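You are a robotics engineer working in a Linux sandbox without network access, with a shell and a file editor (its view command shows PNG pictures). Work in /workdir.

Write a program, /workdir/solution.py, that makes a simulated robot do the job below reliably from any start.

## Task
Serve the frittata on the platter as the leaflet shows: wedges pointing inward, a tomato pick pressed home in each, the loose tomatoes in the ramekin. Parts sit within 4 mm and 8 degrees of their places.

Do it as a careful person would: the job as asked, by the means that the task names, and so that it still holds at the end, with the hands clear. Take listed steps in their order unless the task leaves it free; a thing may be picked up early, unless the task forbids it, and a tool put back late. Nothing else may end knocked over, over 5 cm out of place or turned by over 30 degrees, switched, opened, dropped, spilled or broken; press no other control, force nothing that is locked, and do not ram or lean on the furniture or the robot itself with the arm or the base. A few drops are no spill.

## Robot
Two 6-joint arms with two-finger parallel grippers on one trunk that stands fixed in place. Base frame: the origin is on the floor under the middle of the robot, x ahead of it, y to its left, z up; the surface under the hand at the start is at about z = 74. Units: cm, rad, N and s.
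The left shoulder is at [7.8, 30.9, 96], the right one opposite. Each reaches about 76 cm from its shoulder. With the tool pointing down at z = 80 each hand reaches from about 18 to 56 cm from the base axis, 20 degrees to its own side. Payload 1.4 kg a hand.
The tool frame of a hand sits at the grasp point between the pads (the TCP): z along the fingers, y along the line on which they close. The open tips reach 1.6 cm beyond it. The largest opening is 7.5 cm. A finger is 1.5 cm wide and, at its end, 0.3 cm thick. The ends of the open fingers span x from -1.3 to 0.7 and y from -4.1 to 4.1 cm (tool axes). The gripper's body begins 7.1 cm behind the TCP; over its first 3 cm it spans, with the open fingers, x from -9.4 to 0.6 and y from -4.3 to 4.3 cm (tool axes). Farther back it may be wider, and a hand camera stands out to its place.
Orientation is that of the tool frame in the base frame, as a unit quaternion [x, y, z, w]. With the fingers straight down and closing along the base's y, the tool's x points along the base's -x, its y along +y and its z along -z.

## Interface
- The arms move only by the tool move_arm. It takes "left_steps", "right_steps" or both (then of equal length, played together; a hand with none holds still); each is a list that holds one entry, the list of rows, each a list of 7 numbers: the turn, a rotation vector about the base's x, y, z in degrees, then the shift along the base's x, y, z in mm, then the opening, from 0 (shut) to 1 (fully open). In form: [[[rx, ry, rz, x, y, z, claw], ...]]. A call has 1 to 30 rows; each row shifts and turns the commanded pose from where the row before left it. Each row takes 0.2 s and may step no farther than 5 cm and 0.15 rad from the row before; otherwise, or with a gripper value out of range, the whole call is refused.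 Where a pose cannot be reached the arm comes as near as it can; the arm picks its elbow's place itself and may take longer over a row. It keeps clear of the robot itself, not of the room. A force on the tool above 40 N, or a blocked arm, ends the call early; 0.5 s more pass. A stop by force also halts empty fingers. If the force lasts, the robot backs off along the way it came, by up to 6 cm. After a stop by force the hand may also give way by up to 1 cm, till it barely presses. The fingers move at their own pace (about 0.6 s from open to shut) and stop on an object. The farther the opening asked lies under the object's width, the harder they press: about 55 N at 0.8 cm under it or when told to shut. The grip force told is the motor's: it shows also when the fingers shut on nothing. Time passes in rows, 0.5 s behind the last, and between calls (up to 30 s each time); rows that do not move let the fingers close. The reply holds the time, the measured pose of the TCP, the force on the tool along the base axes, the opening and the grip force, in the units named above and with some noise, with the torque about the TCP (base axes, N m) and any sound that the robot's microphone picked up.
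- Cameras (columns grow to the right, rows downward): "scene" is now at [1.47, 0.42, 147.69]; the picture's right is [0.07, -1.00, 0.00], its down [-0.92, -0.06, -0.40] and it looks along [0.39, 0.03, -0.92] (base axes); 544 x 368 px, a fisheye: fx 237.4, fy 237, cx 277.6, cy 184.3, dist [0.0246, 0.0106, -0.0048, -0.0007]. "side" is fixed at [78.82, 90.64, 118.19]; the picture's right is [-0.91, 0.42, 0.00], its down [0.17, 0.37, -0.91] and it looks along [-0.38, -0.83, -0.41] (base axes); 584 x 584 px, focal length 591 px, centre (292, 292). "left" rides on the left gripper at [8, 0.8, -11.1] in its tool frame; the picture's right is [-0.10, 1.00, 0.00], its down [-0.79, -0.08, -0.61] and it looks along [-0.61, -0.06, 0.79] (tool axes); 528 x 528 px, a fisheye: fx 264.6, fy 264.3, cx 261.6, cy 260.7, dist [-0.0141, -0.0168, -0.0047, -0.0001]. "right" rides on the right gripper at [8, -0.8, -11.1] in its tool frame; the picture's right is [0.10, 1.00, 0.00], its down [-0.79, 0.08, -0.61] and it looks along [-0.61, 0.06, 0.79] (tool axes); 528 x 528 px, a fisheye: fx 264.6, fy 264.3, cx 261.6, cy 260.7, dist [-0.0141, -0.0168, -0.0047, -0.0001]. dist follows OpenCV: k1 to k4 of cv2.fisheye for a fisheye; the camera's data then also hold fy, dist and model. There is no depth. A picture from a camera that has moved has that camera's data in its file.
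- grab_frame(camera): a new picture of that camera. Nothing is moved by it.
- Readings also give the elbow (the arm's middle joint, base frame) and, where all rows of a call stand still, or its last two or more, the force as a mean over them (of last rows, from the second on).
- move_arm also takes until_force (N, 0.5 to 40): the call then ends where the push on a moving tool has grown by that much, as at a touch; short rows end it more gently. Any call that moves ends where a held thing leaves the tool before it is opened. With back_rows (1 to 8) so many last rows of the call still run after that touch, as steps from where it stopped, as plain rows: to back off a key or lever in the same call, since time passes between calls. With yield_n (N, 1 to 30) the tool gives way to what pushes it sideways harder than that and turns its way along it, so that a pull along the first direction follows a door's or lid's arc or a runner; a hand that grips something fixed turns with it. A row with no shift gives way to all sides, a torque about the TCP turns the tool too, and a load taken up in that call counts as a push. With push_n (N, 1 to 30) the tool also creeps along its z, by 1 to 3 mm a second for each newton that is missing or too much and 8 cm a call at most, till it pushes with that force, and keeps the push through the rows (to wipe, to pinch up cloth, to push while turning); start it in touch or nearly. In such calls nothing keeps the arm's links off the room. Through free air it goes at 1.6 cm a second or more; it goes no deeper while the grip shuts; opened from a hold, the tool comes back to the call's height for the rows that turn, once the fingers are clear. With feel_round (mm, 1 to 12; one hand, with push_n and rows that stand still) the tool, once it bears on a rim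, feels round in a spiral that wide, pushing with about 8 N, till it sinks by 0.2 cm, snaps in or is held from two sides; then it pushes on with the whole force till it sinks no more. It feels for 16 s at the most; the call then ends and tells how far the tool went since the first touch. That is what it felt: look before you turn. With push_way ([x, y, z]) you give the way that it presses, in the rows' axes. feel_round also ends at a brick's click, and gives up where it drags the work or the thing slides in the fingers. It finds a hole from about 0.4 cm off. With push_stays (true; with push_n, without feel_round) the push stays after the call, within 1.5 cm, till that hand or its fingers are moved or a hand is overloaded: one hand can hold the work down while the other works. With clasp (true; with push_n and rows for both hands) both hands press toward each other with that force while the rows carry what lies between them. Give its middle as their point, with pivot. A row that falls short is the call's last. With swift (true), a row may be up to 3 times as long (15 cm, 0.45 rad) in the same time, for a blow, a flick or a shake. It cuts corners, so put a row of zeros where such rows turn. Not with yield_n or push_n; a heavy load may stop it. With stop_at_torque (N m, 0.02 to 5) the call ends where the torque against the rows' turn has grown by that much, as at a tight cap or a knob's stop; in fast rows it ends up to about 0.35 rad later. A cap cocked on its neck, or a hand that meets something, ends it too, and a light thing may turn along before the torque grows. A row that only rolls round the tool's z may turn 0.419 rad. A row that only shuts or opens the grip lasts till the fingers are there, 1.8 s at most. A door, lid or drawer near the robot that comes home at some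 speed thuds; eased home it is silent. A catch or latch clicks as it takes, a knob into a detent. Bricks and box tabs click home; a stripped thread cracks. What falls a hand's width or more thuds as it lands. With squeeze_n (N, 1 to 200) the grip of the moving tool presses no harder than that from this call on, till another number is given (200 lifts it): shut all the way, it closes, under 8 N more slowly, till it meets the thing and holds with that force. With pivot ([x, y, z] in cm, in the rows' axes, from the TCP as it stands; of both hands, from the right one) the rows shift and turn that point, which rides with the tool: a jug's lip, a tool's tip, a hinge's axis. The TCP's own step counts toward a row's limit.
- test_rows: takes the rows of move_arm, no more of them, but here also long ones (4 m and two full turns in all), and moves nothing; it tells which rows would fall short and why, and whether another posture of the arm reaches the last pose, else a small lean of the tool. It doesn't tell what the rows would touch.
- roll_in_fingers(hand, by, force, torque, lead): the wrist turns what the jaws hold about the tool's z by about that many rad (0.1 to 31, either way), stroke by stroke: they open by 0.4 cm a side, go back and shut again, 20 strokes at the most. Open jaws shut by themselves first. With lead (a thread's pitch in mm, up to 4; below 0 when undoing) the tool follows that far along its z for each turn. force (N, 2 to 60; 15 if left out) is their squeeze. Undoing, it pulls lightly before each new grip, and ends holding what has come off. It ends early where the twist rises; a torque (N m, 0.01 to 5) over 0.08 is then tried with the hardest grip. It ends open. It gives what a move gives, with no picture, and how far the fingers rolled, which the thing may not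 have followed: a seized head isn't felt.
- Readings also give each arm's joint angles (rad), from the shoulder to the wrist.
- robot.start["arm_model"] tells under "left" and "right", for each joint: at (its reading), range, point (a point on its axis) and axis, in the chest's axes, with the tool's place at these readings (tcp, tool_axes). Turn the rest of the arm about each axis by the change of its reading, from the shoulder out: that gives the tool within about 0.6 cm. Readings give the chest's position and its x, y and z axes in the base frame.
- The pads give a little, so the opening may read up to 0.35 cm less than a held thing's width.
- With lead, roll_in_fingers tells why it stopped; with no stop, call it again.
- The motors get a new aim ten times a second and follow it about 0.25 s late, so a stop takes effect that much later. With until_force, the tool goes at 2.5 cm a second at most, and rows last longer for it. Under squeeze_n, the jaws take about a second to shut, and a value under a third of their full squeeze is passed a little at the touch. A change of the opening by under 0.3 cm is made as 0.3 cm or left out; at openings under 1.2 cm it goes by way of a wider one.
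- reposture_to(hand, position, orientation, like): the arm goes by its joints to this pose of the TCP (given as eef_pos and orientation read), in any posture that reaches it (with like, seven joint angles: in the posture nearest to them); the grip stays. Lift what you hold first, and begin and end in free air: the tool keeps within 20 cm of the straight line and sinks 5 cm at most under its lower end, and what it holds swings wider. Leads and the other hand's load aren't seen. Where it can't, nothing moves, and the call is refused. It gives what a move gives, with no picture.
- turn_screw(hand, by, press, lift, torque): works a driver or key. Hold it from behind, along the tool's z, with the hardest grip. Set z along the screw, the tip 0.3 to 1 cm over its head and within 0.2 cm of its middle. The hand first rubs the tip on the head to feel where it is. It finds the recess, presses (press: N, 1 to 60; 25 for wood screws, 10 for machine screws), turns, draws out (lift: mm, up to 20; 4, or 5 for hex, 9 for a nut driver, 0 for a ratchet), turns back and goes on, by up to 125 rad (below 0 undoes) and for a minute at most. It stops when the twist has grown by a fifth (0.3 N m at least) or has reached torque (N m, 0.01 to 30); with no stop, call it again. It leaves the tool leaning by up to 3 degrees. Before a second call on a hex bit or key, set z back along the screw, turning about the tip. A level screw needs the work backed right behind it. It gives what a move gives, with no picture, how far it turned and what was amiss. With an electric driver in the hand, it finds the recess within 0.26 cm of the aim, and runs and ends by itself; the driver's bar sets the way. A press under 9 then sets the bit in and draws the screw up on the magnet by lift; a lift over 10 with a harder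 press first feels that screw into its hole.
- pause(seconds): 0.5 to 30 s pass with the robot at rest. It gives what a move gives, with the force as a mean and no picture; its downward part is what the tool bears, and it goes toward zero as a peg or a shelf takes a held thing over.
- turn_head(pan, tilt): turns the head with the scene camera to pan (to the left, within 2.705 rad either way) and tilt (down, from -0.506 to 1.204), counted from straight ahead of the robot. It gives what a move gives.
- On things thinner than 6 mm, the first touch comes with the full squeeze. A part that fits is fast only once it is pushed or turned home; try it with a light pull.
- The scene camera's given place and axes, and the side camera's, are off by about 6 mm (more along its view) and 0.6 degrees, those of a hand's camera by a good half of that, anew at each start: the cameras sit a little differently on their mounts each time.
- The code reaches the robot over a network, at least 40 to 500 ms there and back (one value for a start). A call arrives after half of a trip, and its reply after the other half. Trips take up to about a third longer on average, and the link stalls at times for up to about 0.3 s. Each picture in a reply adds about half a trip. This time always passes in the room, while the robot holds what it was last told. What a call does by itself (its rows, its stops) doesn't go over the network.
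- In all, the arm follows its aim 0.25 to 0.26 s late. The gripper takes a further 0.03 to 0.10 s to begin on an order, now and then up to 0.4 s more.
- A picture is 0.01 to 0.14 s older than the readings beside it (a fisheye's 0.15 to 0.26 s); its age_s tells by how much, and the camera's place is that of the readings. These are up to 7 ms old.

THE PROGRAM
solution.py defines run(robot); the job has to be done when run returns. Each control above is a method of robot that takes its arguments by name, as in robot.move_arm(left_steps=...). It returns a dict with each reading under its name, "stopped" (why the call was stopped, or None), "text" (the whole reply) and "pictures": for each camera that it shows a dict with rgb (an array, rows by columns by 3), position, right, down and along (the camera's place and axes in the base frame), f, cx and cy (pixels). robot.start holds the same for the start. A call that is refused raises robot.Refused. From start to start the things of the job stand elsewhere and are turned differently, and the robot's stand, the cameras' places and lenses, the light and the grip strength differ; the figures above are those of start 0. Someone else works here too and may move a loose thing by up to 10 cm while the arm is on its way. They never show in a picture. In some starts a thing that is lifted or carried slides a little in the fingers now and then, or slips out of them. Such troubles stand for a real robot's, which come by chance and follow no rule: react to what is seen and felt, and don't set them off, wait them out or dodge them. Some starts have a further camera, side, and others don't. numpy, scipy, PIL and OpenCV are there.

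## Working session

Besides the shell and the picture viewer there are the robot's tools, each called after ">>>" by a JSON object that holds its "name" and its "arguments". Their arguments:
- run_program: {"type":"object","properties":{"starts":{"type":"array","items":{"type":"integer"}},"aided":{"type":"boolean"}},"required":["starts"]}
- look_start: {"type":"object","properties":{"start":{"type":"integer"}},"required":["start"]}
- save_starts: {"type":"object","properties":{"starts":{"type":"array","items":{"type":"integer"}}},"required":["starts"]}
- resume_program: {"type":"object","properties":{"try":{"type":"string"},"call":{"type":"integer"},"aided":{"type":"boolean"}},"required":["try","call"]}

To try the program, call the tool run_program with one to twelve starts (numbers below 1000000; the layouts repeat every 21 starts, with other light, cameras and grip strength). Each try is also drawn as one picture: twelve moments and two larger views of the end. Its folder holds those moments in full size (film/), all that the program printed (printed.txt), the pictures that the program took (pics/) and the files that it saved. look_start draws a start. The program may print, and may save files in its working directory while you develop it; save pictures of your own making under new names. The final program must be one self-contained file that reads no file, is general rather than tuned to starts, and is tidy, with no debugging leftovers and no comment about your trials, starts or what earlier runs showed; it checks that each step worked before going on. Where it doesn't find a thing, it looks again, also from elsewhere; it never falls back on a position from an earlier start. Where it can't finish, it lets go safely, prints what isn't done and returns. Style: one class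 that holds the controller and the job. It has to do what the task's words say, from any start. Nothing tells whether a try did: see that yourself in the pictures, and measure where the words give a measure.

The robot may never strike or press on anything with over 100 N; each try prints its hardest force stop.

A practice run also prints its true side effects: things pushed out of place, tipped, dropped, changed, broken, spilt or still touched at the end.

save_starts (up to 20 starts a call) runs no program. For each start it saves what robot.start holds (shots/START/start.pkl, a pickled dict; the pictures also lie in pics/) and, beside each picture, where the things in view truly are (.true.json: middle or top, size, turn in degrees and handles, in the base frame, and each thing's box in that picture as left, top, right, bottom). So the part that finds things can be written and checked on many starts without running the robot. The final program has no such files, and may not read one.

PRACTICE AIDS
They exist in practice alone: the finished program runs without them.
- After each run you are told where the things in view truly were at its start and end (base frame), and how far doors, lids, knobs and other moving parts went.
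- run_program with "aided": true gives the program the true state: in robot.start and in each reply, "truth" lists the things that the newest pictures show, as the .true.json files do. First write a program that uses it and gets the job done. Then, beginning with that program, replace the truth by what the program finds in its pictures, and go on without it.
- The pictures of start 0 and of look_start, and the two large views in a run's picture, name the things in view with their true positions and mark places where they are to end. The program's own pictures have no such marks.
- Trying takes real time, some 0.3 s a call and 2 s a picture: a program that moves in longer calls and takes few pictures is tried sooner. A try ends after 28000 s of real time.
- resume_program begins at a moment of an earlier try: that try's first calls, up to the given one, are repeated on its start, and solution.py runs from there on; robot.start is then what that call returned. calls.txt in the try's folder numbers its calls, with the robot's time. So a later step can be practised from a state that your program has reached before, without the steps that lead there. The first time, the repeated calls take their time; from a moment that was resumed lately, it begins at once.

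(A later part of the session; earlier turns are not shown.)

View /workdir/runs/034_start14/film.png

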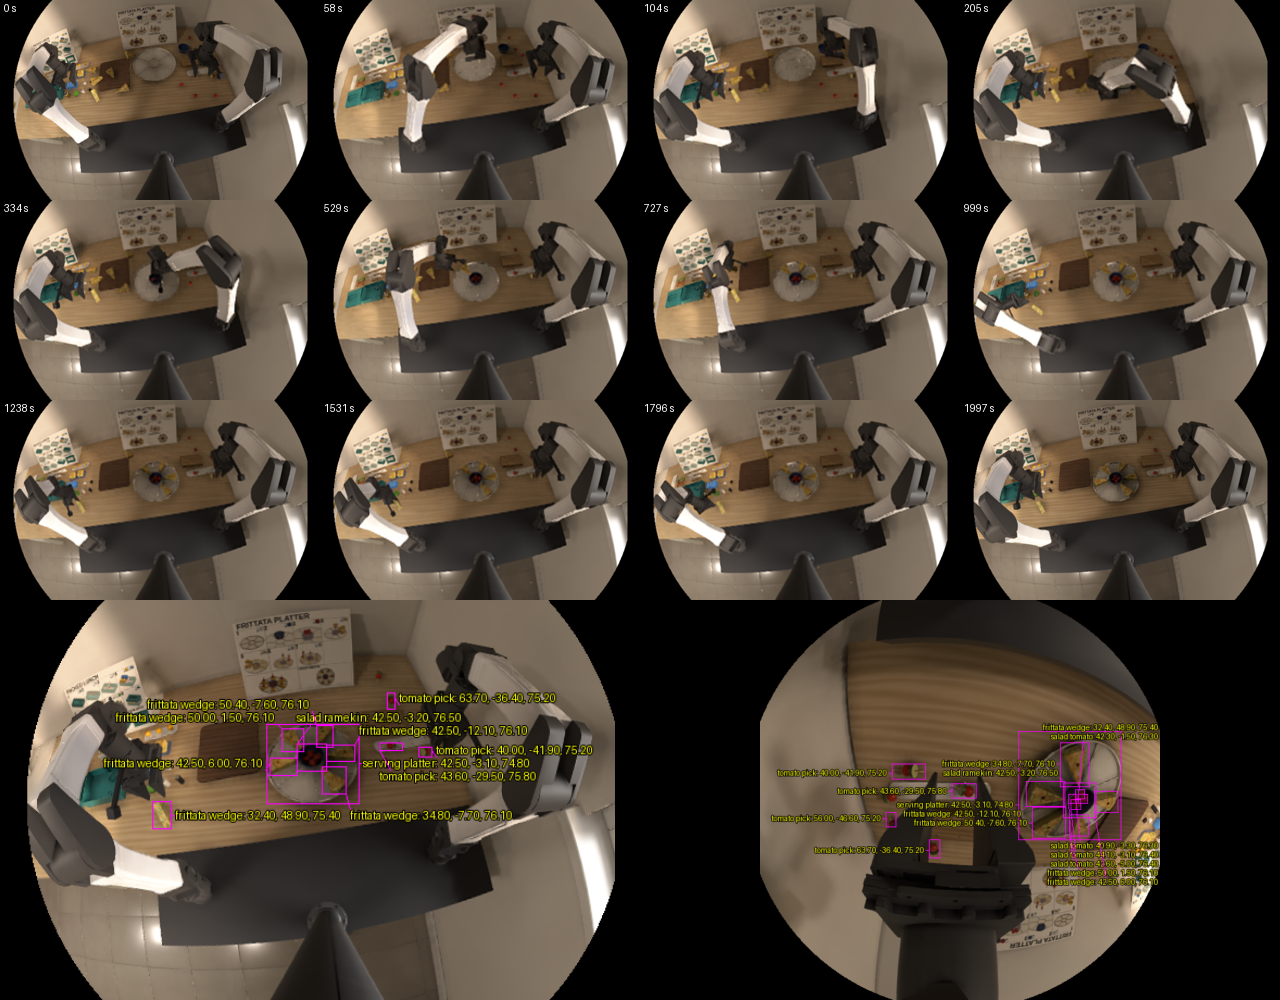

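```bash
cd /workdir; ls; wc -l src/*; cat src/a_geometry.py src/b_views.py
```

```text
dev
lg.sh
mk.sh
ov.py
pics
rs.sh
runs
sh.py
shots
solution.py
src
src_bak1
src_bak2
src_bak3
src_bak4
src_bak5
start0
sub.py
tl.py
v
   417 src/a_geometry.py
   253 src/b_views.py
   256 src/b_wfind.py
    90 src/c_room.py
   405 src/d_plan.py
   194 src/e_motion.py
   147 src/f_look.py
   203 src/g_handle.py
   218 src/h_job.py
     4 src/z_run.py
  2187 total
"""Serves the frittata as the leaflet shows it.

The hands' cameras survey the table, and the same pictures calibrate the arms. The far side of the
platter is out of reach, so a hand draws it nearer first. The ramekin, the tomatoes, the wedges and
the picks then go onto it in the leaflet's order.
Lengths are in cm, angles in rad, forces in N; a pose is a 4 x 4 matrix in the base frame.
"""
import itertools
import re
from collections import Counter
from types import SimpleNamespace as Record

import cv2
import numpy as np
from scipy import ndimage
from scipy.spatial import ConvexHull
from scipy.spatial.transform import Rotation

HANDS = ("left", "right")
TABLE = 74.0
UP = np.array([0.0, 0.0, 1.0])
DOWNWARD = np.diag([-1.0, 1.0, -1.0])
SECTOR = np.pi / 3
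deg = np.radians


# ---------------------------------------------------------------- geometry

def norm(v):
    return np.linalg.norm(v, axis=-1)


def unit(v):
    return np.asarray(v, float) / (norm(v)[..., None] + 1e-12)


def wrap(angle, period=2 * np.pi):
    return (angle + period / 2) % period - period / 2


def heading(v):
    return np.arctan2(v[..., 1], v[..., 0])


def polar(angle):
    return np.stack([np.cos(angle), np.sin(angle), np.zeros_like(angle)], -1)


def about(axis, angle):
    """Rotation matrices about one of the coordinate axes."""
    out = np.zeros(np.shape(angle) + (3, 3))
    i, j = (axis + 1) % 3, (axis + 2) % 3
    out[..., axis, axis] = 1
    out[..., i, i] = out[..., j, j] = np.cos(angle)
    out[..., j, i] = np.sin(angle)
    out[..., i, j] = -np.sin(angle)
    return out


def turn(vector):
    return Rotation.from_rotvec(vector).as_matrix()


def turn_between(a, b):
    """The least rotation that takes direction a to direction b."""
    return turn(unit(np.cross(a, b)) * np.arccos(np.clip(unit(a) @ unit(b), -1, 1)))


def pose(rotation, position):
    out = np.zeros(np.broadcast_shapes(np.shape(rotation)[:-2], np.shape(position)[:-1]) + (4, 4))
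    out[..., :3, :3], out[..., :3, 3], out[..., 3, 3] = rotation, position, 1
    return out


def rot(frame):
    return frame[..., :3, :3]


def pos(frame):
    return frame[..., :3, 3]


def inverse(frame):
    back = np.swapaxes(rot(frame), -1, -2)
    return pose(back, -(back @ frame[..., :3, 3:])[..., 0])


def apply(frame, points):
    """Points of a frame, given in its parent; many frames take a list of points each."""
    offset = pos(frame) if np.ndim(points) == 1 or frame.ndim == 2 else pos(frame)[..., None, :]
    return np.asarray(points, float) @ np.swapaxes(rot(frame), -1, -2) + offset


def shifted(frame, by):
    return pose(rot(frame), pos(frame) + by)


def nudged(frame, twist):
    """The frame turned about its origin by twist[:3] and shifted by twist[3:]."""
    return pose(turn(twist[:3]) @ rot(frame), pos(frame) + twist[3:])


def twist_to(a, b):
    return np.r_[Rotation.from_matrix(rot(b) @ rot(a).T).as_rotvec(), pos(b) - pos(a)]


def placed(rotation, local, point):
    """Poses with these rotations that bring their own point `local` to `point`."""
    return pose(rotation, point - (rotation @ np.asarray(local, float)[..., None])[..., 0])


def grid(*axes):
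    return [a.ravel() for a in np.meshgrid(*axes, indexing="ij")]


def tool_rotation(yaw, bank, tilt):
    """Fingers down; tilt leans them away from the camera, bank lifts one finger over the other."""
    return about(2, yaw) @ about(0, bank) @ about(1, -np.asarray(tilt)) @ DOWNWARD


def backed(tool, height):
    """The tool drawn back between its fingers' faces, as steeply as can be."""
    closing = tool[..., :3, 1]
    return shifted(tool, height * unit(UP - closing * closing[..., 2:]))


def eased(count):
    t = np.arange(1, count + 1) / count
    return 1 - (1 - t) ** 2 * (1 + 2 * t)


def steady(count):
    steps = np.minimum(np.arange(1, count + 1), np.arange(count, 0, -1)).clip(0, 8)
    return np.cumsum(steps) / steps.sum()


# ---------------------------------------------------------------- arms

STIFFNESS = np.array([80.0, 80.0, 80.0, 10.0, 10.0, 10.0])
FULL_GAP = 7.5
# How an arm departs from its readings: joint offsets, sag per N m, play, the camera's seat, the base's place.
FLAW_MEAN = np.r_[0, -5, -3, -10, 0, 0, 0, 0.85, -0.15, 6, 0, 7, -2, [0] * 14] / 1e3
FLAW_SPREAD = np.r_[8, 8, 8, 35, 30, 30, 0.1, 0.5, 0.6, 3, 8, 5, 1, [0.4] * 5, [5] * 3, [300] * 3, [3000] * 3] / 1e3
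# How far a joint trails its command, in mrad: constant, friction, load, friction under load.
LAG_MEAN = np.array([[0, 8, 0, 0], [-2, 10.5, -0.4, 2.4], [-3, 11, 0, 1.5], [0, 19, 0, 3], [0, 19, 0, 0], [0, 16, 0, 0]])
LAG_SPREAD = np.array([2, 3, 0.3, 0.4] * 6)
# At rest only the turntable keeps some of its drive, which holds it to one side of its play.
REST_DRIVE = np.array([0.35, 0, 0, 0, 0, 0])
# How well the commanded pose is known after the robot has set it to the measured one, in (mm, mrad) squared.
OFFSET_DOUBT = np.diag([2.0, 2, 2, 6, 6, 6]) ** 2
# By how much a joint misses a small step, as it sticks and slips.
JITTER = np.array([1.2, 4, 5, 4, 3, 3]) / 1e3


def read_arm(start, hand):
    """The arm's dimensions and limits: a turntable, three parallel joints, a side joint and a roll."""
    model, used = start["arm_model"][hand], [0, 1, 3, 4, 5, 6]
    chest = np.round(start["chest position"], 1)
    point, axis, at = (np.array(model[key], float)[used] for key in ("point", "axis", "at"))
    point += chest
    tool, outward = np.array(model["tool_axes"]).T, np.cross(axis[1], UP)
    sign = np.sign([axis[0, 2], 1, 1, 1, axis[4] @ outward, -axis[5] @ tool[:, 2]])
    forearm = point[3] - point[2]
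    bend = at[1] + at[2] - np.arctan2(forearm @ outward, forearm[2])
    zero = np.array([0, 0, bend, -bend, np.pi / 2, 0])
    reach = np.linalg.lstsq(np.c_[axis[4], -axis[5]], point[5] - point[4], rcond=None)[0][0]
    wrist = point[4] + reach * axis[4]
    limits = (np.array(model["range"])[used] - zero[:, None]) * sign[:, None]
    arm = Record(name=hand, base=np.r_[point[0, :2], point[1, 2]], flaws=FLAW_MEAN, slack=np.zeros(6),
                 low=limits.min(1), high=limits.max(1),
                 links=[(point[1] - point[0]) @ outward, norm(point[2] - point[1]), norm(forearm), norm(wrist - point[3])],
                 tcp=(np.array(model["tcp"]) + chest - wrist) @ tool)
    # Whatever the flaws are, together they leave the fingertips within millimetres of their reading at the start.
    q = (at - zero) * sign
    lever = 100 * jacobian(arm, q)[:3]
    drift = np.hstack([lever, lever * joint_loads(arm, q), np.zeros((3, 12)), np.eye(3)])
    arm.flaws = arm.flaw_mean = np.r_[FLAW_MEAN[:24], -drift @ FLAW_MEAN]
    arm.flaw_hold = np.diag(FLAW_SPREAD ** -2) + drift.T @ drift / 0.3 ** 2
    return arm


def skeleton(arm, q):
    """Shoulder, elbow, end of the forearm, wrist and the tool's pose."""
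    outward, pitch = polar(q[..., 0]), np.cumsum(q[..., 1:4], -1)
    joints = [arm.base + arm.flaws[24:] + arm.links[0] * outward]
    for i in range(3):
        along = np.sin(pitch[..., i, None]) * outward + np.cos(pitch[..., i, None]) * UP
        joints.append(joints[-1] + arm.links[i + 1] * along)
    rotation = (about(2, q[..., 0]) @ about(1, pitch[..., 2] - np.pi) @ about(0, q[..., 4])
                @ about(2, q[..., 5]) @ DOWNWARD)
    return (*joints, pose(rotation, joints[-1] + rotation @ arm.tcp))


def tool_pose(arm, q):
    return skeleton(arm, q)[-1]


def joint_angles(arm, tool):
    wrist = pos(tool) - rot(tool) @ arm.tcp - arm.base - arm.flaws[24:]
    yaw = heading(wrist)
    m = about(2, -yaw) @ rot(tool) @ DOWNWARD
    pitch = np.arctan2(m[..., 0, 2], m[..., 2, 2]) + np.pi
    offset, upper, fore, link = arm.links
    x = norm(wrist[..., :2]) - offset - link * np.sin(pitch)
    z = wrist[..., 2] - link * np.cos(pitch)
    elbow = np.arccos(np.clip((x * x + z * z - upper ** 2 - fore ** 2) / (2 * upper * fore), -1, 1))
    shoulder = np.arctan2(x, z) - np.arctan2(fore * np.sin(elbow), upper + fore * np.cos(elbow))
    return np.stack([yaw, shoulder, elbow, pitch - shoulder - elbow, -np.arcsin(np.clip(m[..., 1, 2], -1, 1)),
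                     np.arctan2(m[..., 1, 0], m[..., 1, 1])], -1)


def read_angles(arm, tool):
    """The joint angles that belong to a pose as the robot reports it."""
    return joint_angles(arm, shifted(tool, arm.flaws[24:]))


def joint_room(arm, q):
    """How far the joints are from their stops and the elbow from being stretched; below 0 is too near."""
    return np.minimum(np.minimum(q - arm.low, arm.high - q).min(-1) - 0.09, q[..., 2] - 0.28)


def joint_loads(arm, q):
    """The torque of gravity on each joint, in N m."""
    shoulder, elbow, end, wrist, tool = skeleton(arm, q)
    centres = np.array([(shoulder + elbow) / 2, (elbow + end) / 2, (end + wrist) / 2, wrist + rot(tool) @ [0.3, 0, 5.5]])
    weights = np.outer([1.3, 1.0, 0.45, 0.9], -0.0981 * UP)
    across = polar(q[0] + np.pi / 2)
    side = about(2, q[0]) @ about(1, q[1:4].sum() - np.pi)[:, 0]
    hinges = [(shoulder, across, 0), (elbow, across, 1), (end, across, 2), (wrist, side, 3), (wrist, -tool[:3, 2], 3)]
    return np.array([0] + [np.cross(centres[i:] - at, weights[i:]).sum(0) @ axis for at, axis, i in hinges])


def joint_flaws(flaws, loads, way):
    """True joint angles less their readings."""
    return flaws[:6] + flaws[6:12] * loads + flaws[12:18] * way


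def jacobian(arm, q, point=(0, 0, 0)):
    """Per joint: the shift of a point of the tool in m, then the tool's turn in its own axes."""
    here, there = tool_pose(arm, q), tool_pose(arm, q + 1e-4 * np.eye(6))
    shift = (apply(there, point) - apply(here, point)) / 100
    return np.hstack([shift, Rotation.from_matrix(rot(here).T @ rot(there)).as_rotvec()]).T * 1e4


def trim(arm, q, goal, point):
    """A small step toward a pose, judged at a point of the tool, by only those joints that are worth their jitter."""
    tool, weights = tool_pose(arm, q), np.array([1, 1, 0.5, 3, 3, 3])
    lack = weights * np.r_[apply(goal, point) - apply(tool, point), twist_to(tool, goal)[:3] @ rot(tool)]
    levers = (weights * [100, 100, 100, 1, 1, 1])[:, None] * jacobian(arm, q, point)
    choices = np.array(list(itertools.product((0, 1), repeat=6)))
    steps = np.linalg.pinv(levers * choices[:, None]) @ lack
    return steps[np.argmin(norm(lack - steps @ levers.T) ** 2 + choices @ (norm(levers.T) * JITTER) ** 2 + norm(steps) ** 2)]


def lag_terms(arm, q, way):
    """What the trailing of the joints is linear in: their friction, and an offset of the commanded pose."""
    loads, terms = joint_loads(arm, q), np.zeros((6, 30))
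    for j in range(6):
        terms[j, 4 * j:4 * j + 4] = 1, way[j], loads[j], way[j] * abs(loads[j])
    jac = jacobian(arm, q)
    terms[:, 24:] = np.linalg.solve(jac.T @ jac + 1e-4 * np.eye(6), jac.T)
    return terms


def command_for(arm, reading, drive):
    """The command under which the joints stand at a reading, driven by these shares of their friction."""
    return reading + lag_terms(arm, reading, drive) @ arm.lag / 1e3


# ---------------------------------------------------------------- shapes

def ring(radius, z, count=32):
    return radius * polar(np.arange(count) * 2 * np.pi / count) + z * UP


def convex(points, tint=None, radius=None, hollow=False):
    """A convex part; one with a tint is looked for in pictures, one with a radius is a ball."""
    points = np.asarray(points, float)
    middle = points.mean(0)
    return Record(points=points, tint=tint, radius=radius, hollow=hollow, middle=middle, size=norm(points - middle).max(),
                  planes=np.unique(ConvexHull(points).equations.round(4), axis=0))


def ball(radius, tint=None, at=0.0):
    rings = [ring(radius * np.cos(a), radius * np.sin(a), 10) for a in deg([-75, -45, -15, 15, 45, 75])]
    return convex(at + np.vstack(rings), tint, radius)


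def prism(corners, bottom, top, tint=None):
    return convex([[x, y, z] for z in (bottom, top) for x, y in corners], tint)


def dish(low_radius, bottom, high_radius, top, tint, count):
    return convex(np.vstack([ring(low_radius, bottom, count), ring(high_radius, top, count)]), tint, hollow=True)


def slab(length, width, height, corner, tint):
    arcs = [(np.sign(np.cos(a)) * (length / 2 - corner) + corner * np.cos(a), np.sign(np.sin(a)) * (width / 2 - corner) + corner * np.sin(a))
            for a in deg(np.add.outer([0, 90, 180, 270], [1, 30, 60, 89]).ravel())]
    return prism(arcs, 0, height, tint)


def pick_parts(at):
    """A tomato, the green slice under it, the stick and its knob."""
    return [ball(1.17, "red", at), convex(at + np.vstack([ring(1.33, -1.82), ring(1.33, -1.28)]), "green"),
            convex(at + np.vstack([ring(0.14, 3.3, 6), ring(0.14, -2.9, 6), PICK_TIP])), ball(0.35, None, at + 3.37 * UP)]


RIM = 14.71
FLOOR = 0.8
WEDGE_PLACE = 9.08
# Half of a wedge's outline, at mid height and at its faces; the edges between are rounded off.
WEDGE_OUTLINE = np.array([[(-4.32, 0.05), (-4.18, 0.235), (3.85, 2.485), (4.02, 2.39), (4.27, 1.2), (4.36, 0)],
                          [(-4.23, 0.01), (-4.13, 0.15), (3.8, 2.4), (3.94, 2.34), (4.18, 1.2), (4.27, 0)]])
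HOLE = np.array([1.35, 0.0, 1.3])
PICK_TIP = np.array([0.0, 0.0, -3.85])
PICK_SEAT = HOLE + 1.85 * UP
SHAPES = {
    "platter": [dish(13.85, 0.2, RIM, 1.63, "white", 120), dish(3.72, FLOOR, 3.72, 1.3, None, 32)],
    "board": [slab(23.6, 22.6, 1.2, 2.0, "brown")],
    "holder": [slab(8.8, 15.0, 2.5, 0.6, "brown")],
    "tray": [slab(4.8, 21.8, 0.6, 1.6, "white")],
    "ramekin": [dish(3.5, 0.07, 4.3, 3.34, "blue", 48)],
    "tomato": [ball(1.17, "red")],
    "wedge": [convex([(x, side * y, z) for i, z in ((1, -1.24), (0, -1.15), (0, 1.18), (1, 1.27))
                      for x, y in WEDGE_OUTLINE[i] for side in (1, -1)], "egg")],
    "pick": pick_parts(0.0),
}
PIERCED_WEDGE = SHAPES["wedge"] + pick_parts(PICK_SEAT)
# Hollow things as lines in their section (radius, height, radius, height, half thickness).
SECTIONS = {"platter": [(0, 0.4, 13.5, 0.4, 0.35), (13.8, 0.3, 14.35, 1.2, 0.38), (3.88, 0.4, 3.88, 1.0, 0.2)],
            "ramekin": [(0, 0.2, 3.2, 0.2, 0.2), (3.2, 0.2, 4.1, 3.2, 0.2)]}

# A finger from its tip backward: z, front edge, back edge, thickness.
FINGER = np.array([[1.6, 0.55, 0.0, 0.3], [0.9, 0.62, -0.7, 0.38], [0.0, 0.7, -1.7, 0.5], [-0.8, 0.75, -2.55, 0.7],
                   [-2.0, 0.8, -3.9, 1.25], [-3.5, 0.9, -5.5, 1.95], [-5.0, 1.0, -8.5, 2.6], [-6.5, 1.0, -9.0, 2.6]])
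FINGER_PARTS = [(side, convex([[x, side * y, z] for z, front, back, thick in rows for x in (front, back) for y in (0, thick)]))
                for side in (1, -1) for rows in (FINGER[:4], FINGER[3:6], FINGER[5:] * [1, 1, 0.6, 1])]
< truncated lines 371-430 >
...n @ span), 0, 1), span)) - thick)
        if thing.kind == "platter":
            aside = flat[:, 0] * np.sin(wrap(heading(local), SECTOR))
            out.append(norm(np.c_[aside, flat[:, 0] - np.clip(flat[:, 0], 4, 14), np.maximum(flat[:, 1] - 0.95, 0)]) - 0.25)
        return np.min(out, 0)
    return np.min([norm(local - part.middle) - part.radius if part.radius
                   else (local @ part.planes[:, :3].T + part.planes[:, 3]).max(1) for part in thing.parts], 0)


def parts_of(things):
    return [(part, thing.pose) for thing in things for part in thing.parts]


def corners(thing):
    return np.vstack([part.points for part in thing.parts])


def pierced(thing):
    return len(thing.parts) == len(PIERCED_WEDGE)



# ---------------------------------------------------------------- pictures

# A pixel is described by how yellow, how red and how bright it is; a tint is a direction in that space.
TINTS = {"red": (0, 1, 0), "egg": (1, -1.5, 0), "green": (0.4, -1, 0), "blue": (-1, 0, -0.2), "white": (-1, 0, 0),
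         "brown": (0, 4, -0.1)}
# By how much a tint must exceed the table's to count at all, and to count in full.
RAMPS = {"red": (0.3, 0.6), "egg": (0.08, 0.25), "green": (0.04, 0.14), "blue": (0.5, 0.65), "white": (0.06, 0.18),
         "brown": (0.05, 0.3)}
LENS_CIRCLE = 272
JOINT_SLACK = 0.0025


def camera_pose(picture):
    axes = np.array([picture[key] for key in ("right", "down", "along")]).T
    return pose(Rotation.from_matrix(axes).as_matrix(), picture["position"])


def make_view(picture, arm, other):
    """A picture of a hand's camera, with its colours, its place and how far the robot lets it see."""
    red, green, blue = cv2.split(np.log(cv2.GaussianBlur(picture["rgb"].astype(np.float32), (0, 0), 0.7) + 4))
    view = Record(arm=arm, rgb=picture["rgb"], colour=cv2.merge([(red + green) / 2 - blue, red - green, (red + green + blue) / 3]),
                  focal=np.array([picture["f"], picture["fy"]]), centre=np.array([picture["cx"], picture["cy"]]),
                  dist=picture["dist"], reading=read_angles(arm, camera_pose(picture) @ inverse(arm.seat)),
                  way=arm.way, slack=np.zeros(6))
    view.loads = joint_loads(arm, view.reading)
    view.tool, view.eye = mounted(view, arm.flaws)
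    height, width = view.rgb.shape[:2]
    pixels = np.stack(np.meshgrid(np.arange(1, width, 2.0), np.arange(1, height, 2.0)), -1)
    rays = rays_of(view, pixels.reshape(-1, 2))
    depth = np.where(norm(pixels - view.centre).ravel() < LENS_CIRCLE, np.inf, 0)
    for part, frame in hand_parts(view.tool, arm.gap) + hand_parts(true_pose(other), other.gap):
        depth = np.minimum(depth, entry(part, frame, pos(view.eye), rays, 0.2))
    mount = apply(true_pose(other), [[2, 0, -12], [8, 0, -12]]), (3, 3)
    for spheres in (link_spheres(arm, view.reading), link_spheres(other, true_angles(other)), mount):
        for centre, radius in zip(*spheres):
            depth = np.minimum(depth, ball_entry(centre - pos(view.eye), radius + 0.5, rays))
    view.depth = np.pad(depth.reshape(pixels.shape[:2])[2:-2, 2:-2], 2).astype(np.float32)
    return view


def mounted(view, flaws):
    """The poses of the tool and of the camera, had the arm these flaws."""
    tool = tool_pose(view.arm, view.reading + joint_flaws(flaws, view.loads, view.way) + view.slack)
    tool = shifted(tool, flaws[24:] - view.arm.flaws[24:])
    return tool, tool @ view.arm.seat @ pose(turn(flaws[18:21]), flaws[21:24])


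def lens(view, angle):
    return 1 + np.polyval([*view.dist[::-1], 0], angle ** 2)


def project(view, points):
    local = (points - pos(view.eye)) @ rot(view.eye)
    aside = norm(local[..., :2]) + 1e-9
    angle = np.arctan2(aside, local[..., 2])
    return local[..., :2] * (angle * lens(view, np.minimum(angle, 1.2)) / aside)[..., None] * view.focal + view.centre


def rays_of(view, pixels):
    flat = (pixels - view.centre) / view.focal
    angle = bent = norm(flat)
    for _ in range(4):
        angle = bent / lens(view, np.minimum(angle, 1.2))
    return np.c_[unit(flat) * np.sin(angle)[:, None], np.cos(angle)] @ rot(view.eye).T


def sample(image, pixels, mode=cv2.INTER_LINEAR):
    """The image's values at any array of pixels."""
    count = pixels.size // 2
    rows = np.resize((pixels - 0.5).astype(np.float32), (count // 512 + 1, 512, 2))
    values = cv2.remap(image, rows, None, mode, borderMode=cv2.BORDER_REPLICATE)
    return values.reshape(-1, *image.shape[2:])[:count].reshape(pixels.shape[:-1] + image.shape[2:]).astype(np.float32)


def ball_entry(centre, radius, rays):
    along = rays @ centre
    inside = radius ** 2 - centre @ centre + along ** 2
    return np.where((inside > 0) & (along > 0), along - np.sqrt(np.abs(inside)), np.inf)


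def entry(part, frame, eye, rays, pad=0.0):
    """How far rays from the eye go until they enter the part."""
    eye, rays = apply(inverse(frame), eye), rays @ rot(frame)
    if part.radius:
        return ball_entry(part.middle - eye, part.radius + pad, rays)
    out = np.full(len(rays), np.inf)
    aside = part.middle - eye
    near = norm(np.cross(rays, aside)) < part.size + pad + 0.5
    slope = rays[near] @ part.planes[:, :3].T + 1e-9
    cut = -(part.planes[:, :3] @ eye + part.planes[:, 3] - pad) / slope
    first, last = np.where(slope < 0, cut, 0).max(1, initial=0), np.where(slope > 0, cut, np.inf).min(1, initial=np.inf)
    through_opening = part.hollow & (np.abs(eye[2] + first * rays[near, 2] - part.points[:, 2].max() - pad) < 0.01)
    out[near] = np.where(first < last, np.where(through_opening, last, first), np.inf)
    return out


def in_sight(view, points, blockers=(), pad=0.03):
    """The pixels of points, and which of the points neither the robot nor a blocking part hides."""
    pixels, away = project(view, points), points - pos(view.eye)
    seen = sample(view.depth, pixels / 2, cv2.INTER_NEAREST) > norm(away)
    for part, frame in blockers:
        if seen.any():
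            seen[seen] = entry(part, frame, pos(view.eye), unit(away[seen]), pad) > norm(away[seen])
    return pixels, seen


def outline(part, eye):
    """Points on the part's silhouette as seen from the eye, with their tangents."""
    count = int(np.clip(14 * part.size + 20, 36, 130))
    ahead = unit(part.middle - eye)
    right = unit(np.cross(ahead, [0.3, 0.5, 0.8]))
    down = np.cross(ahead, right)
    if part.radius:
        sine, circle = min(part.radius / norm(part.middle - eye), 1), ring(1, 0, count)[:, :2]
        return (part.middle + part.radius * (np.sqrt(1 - sine ** 2) * circle @ [right, down] - sine * ahead),
                circle @ [down, -right])
    away = part.points - eye
    flat = away @ np.c_[right, down] / np.maximum(away @ ahead, 0.01)[:, None]
    hull = part.points[cv2.convexHull(flat.astype(np.float32), returnPoints=False)[:, 0]]
    sides = np.roll(hull, -1, 0) - hull
    ends = np.r_[0, np.cumsum(norm(unit(hull + sides - eye) - unit(hull - eye)))]
    spots = (np.arange(count) + 0.5) / count * ends[-1]
    k = np.searchsorted(ends, spots) - 1
    return hull[k] + sides[k] * ((spots - ends[k]) / np.diff(ends)[k])[:, None], unit(sides[k])


def peaks(responses, steps):
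    """Where each row has its maximum, between samples, and how high that is."""
    i, rows = np.clip(responses.argmax(1), 1, len(steps) - 2), np.arange(len(responses))
    before, top, after = responses[rows, i - 1], responses[rows, i], responses[rows, i + 1]
    return steps[i] + np.clip((before - after) / np.minimum(2 * (before - 2 * top + after), -1e-9), -1, 1) * (steps[1] - steps[0]), top


def shade(view, tint, pixels):
    """How strongly pixels show a tint, with no heed to shades that lie far beyond its range."""
    low, high = RAMPS[tint]
    return np.clip((sample(view.colour, pixels) - view.arm.table) @ TINTS[tint], 2 * low - high, 2 * high - low)


def find_edges(view, tint, pixels, normals, width):
    """Along each normal: the offset at which the tint ends, and how sharply it does."""
    steps = np.arange(-2.5 * width - 2, 2.5 * width + 2.01, 0.5)
    lines = pixels[:, None] + steps[:, None] * normals[:, None]
    lines = lines + np.array([-1, 0, 1])[:, None, None, None] * (normals[:, None, ::-1] * [1, -1])
    shades, rgb = shade(view, tint, lines).mean(0), sample(view.rgb, lines).mean(0)
    drop = np.pad(shades[:, :-6] - shades[:, 6:], ((0, 0), (3, 3)))
    rough, strength = peaks(drop * np.exp(-0.5 * (steps / (1.5 * width)) ** 2), steps)
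    change = np.pad(norm(rgb[:, :-4] - rgb[:, 4:]), ((0, 0), (2, 2)))
    return peaks(change * np.exp(-0.5 * ((steps - rough[:, None]) / 1.5) ** 2), steps)[0], strength


def best_shift(view, pieces, reach):
    """The shift in the picture, within reach, that lays the pieces of an outline best on the edges of their tints."""
    shifts = np.stack(grid(*[np.arange(-reach, reach + 1, 2.0)] * 2), -1)
    drop = np.hstack([shade(view, tint, pixels + shifts[:, None] - 3 * normals) - shade(view, tint, pixels + shifts[:, None] + 3 * normals)
                      for _, pixels, normals, tint in pieces])
    return shifts[np.argmax(np.clip(drop, -0.3, 0.3).mean(1) - 0.03 * (norm(shifts) / reach) ** 2)]


def trace(view, thing, width, others=(), reach=0):
    """The visible outline of a thing: its own points, where the picture shows them, the normals, the contrast."""
    eye, own = apply(inverse(thing.pose), pos(view.eye)), [part for part in thing.parts if part.tint]
    pieces = []
    for part in own:
        points, tangents = outline(part, eye)
        spot = unit(apply(thing.pose, part.middle) - pos(view.eye))
        blockers = [(other, thing.pose) for other in own if other is not part]
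        for other, frame in others:
            away = apply(frame, other.middle) - pos(view.eye)
            if norm(np.cross(away, spot)) < other.size + part.size * norm(away) / norm(part.middle - eye) + 0.5:
                blockers.append((other, frame))
        pixels, seen = in_sight(view, apply(thing.pose, points), blockers, 0.025 * width)
        normals = unit(project(view, apply(thing.pose, points + 0.02 * tangents)) - pixels)[:, ::-1] * [1, -1]
        normals *= np.sign((normals * (pixels - project(view, apply(thing.pose, part.middle)))).sum(1))[:, None]
        if seen.any():
            pieces.append((points[seen], pixels[seen], normals[seen], part.tint))
    if sum(len(piece[0]) for piece in pieces) < 10:
        return None
    points, pixels, normals = (np.concatenate([piece[i] for piece in pieces]) for i in range(3))
    shift = best_shift(view, pieces, reach) if reach else 0
    offsets, strength = np.hstack([find_edges(view, tint, at + shift, out, width) for _, at, out, tint in pieces])
    return Record(view=view, thing=thing, points=points, pixels=pixels + shift + offsets[:, None] * normals,
                  normals=normals, strength=strength)


def misses(sighting):
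    """By how many pixels the outline misses the edges, and how that changes as its points move."""
    points = apply(sighting.thing.pose, sighting.points)
    errors = ((project(sighting.view, points + np.vstack([[0, 0, 0], 1e-3 * np.eye(3)])[:, None]) - sighting.pixels) * sighting.normals).sum(-1)
    return errors[0], points, (errors[1:] - errors[0]).T * 1e3


def on_edge(sighting):
    errors, _, slopes = misses(sighting)
    return (np.abs(errors) < 0.9 + 0.04 * norm(slopes)) & (sighting.strength > 0.08)


def adjust(views, things, widths, others=(), reach=0, arms=()):
    """Fits the poses of things to their outlines in the views; given arms, it fits their flaws as well.

    Each thing is held to thing.anchor with thing.hold, a weight matrix on its twist. It gets thing.due,
    the number of its outline's points in sight, thing.shown, those that lie on an edge, their share, thing.match,
    and thing.sides, the number of views that bear it out.
    """
    spans = [slice(6 * i, 6 * i + 6) for i in range(len(things))]
    first = 6 * len(things)
    flaw_spans = {arm.name: np.arange(27) + first + 27 * i for i, arm in enumerate(arms)}
    slack_spans = [np.arange(6) + first + 27 * len(arms) + 6 * i for i in range(len(views) if arms else 0)]
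    size = first + 27 * len(arms) + 6 * len(slack_spans)
    for width in widths:
        sightings = [(i, j, trace(view, thing, width, parts_of([t for t in [*things, *others] if t is not thing]), reach))
                     for i, view in enumerate(views) for j, thing in enumerate(things)]
        sightings = [entry for entry in sightings if entry[2]]
        for loose in (8, 3, 1.5, 1, 1) if reach else (2, 1, 1):
            normal, pull = 1e-6 * np.eye(size), np.zeros(size)
            for thing, span in zip(things, spans):
                normal[span, span] += thing.hold
                pull[span] -= thing.hold @ twist_to(thing.anchor, thing.pose)
            for arm in arms:
                span = flaw_spans[arm.name]
                normal[np.ix_(span, span)] += arm.flaw_hold
                pull[span] -= arm.flaw_hold @ (arm.flaws - arm.flaw_mean)
            levers = []
            for view, span in zip(views, slack_spans):
                normal[span, span] += JOINT_SLACK ** -2
                pull[span] -= view.slack / JOINT_SLACK ** 2
                lever = np.array([twist_to(view.eye, mounted(view, view.arm.flaws + step)[1]) for step in 1e-5 * np.eye(27)]).T * 1e5
                levers.append(np.hstack([lever, lever[:, :6]]))
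            for i, j, sighting in sightings:
                errors, points, slopes = misses(sighting)
                terms, index = np.hstack([np.cross(points - pos(things[j].pose), slopes), slopes]), np.r_[spans[j]]
                if arms:
                    terms = np.hstack([terms, -np.hstack([np.cross(points - pos(views[i].eye), slopes), slopes]) @ levers[i]])
                    index = np.r_[index, flaw_spans[views[i].arm.name], slack_spans[i]]
                weights = np.clip(sighting.strength / 0.15, 0, 1) / (1 + (errors / (0.6 * width * loose)) ** 2) / width ** 2
                normal[np.ix_(index, index)] += terms.T @ (terms * weights[:, None])
                pull[index] -= terms.T @ (weights * errors)
            step = np.linalg.solve(normal, pull)
            for thing, span in zip(things, spans):
                thing.pose = nudged(thing.pose, step[span])
            for arm in arms:
                arm.flaws = arm.flaws + step[flaw_spans[arm.name]]
            for view, span in zip(views, slack_spans):
                view.slack = view.slack + step[span]
                view.tool, view.eye = mounted(view, view.arm.flaws)
        reach = 0
    for thing in things:
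        hits = [on_edge(sighting) for _, _, sighting in sightings if sighting.thing is thing]
        thing.shown, thing.due = sum(hit.sum() for hit in hits), sum(len(hit) for hit in hits)
        thing.match, thing.sides = thing.shown / max(thing.due, 1), sum(hit.sum() > 9 and hit.mean() > 0.5 for hit in hits)
    return sightings
```

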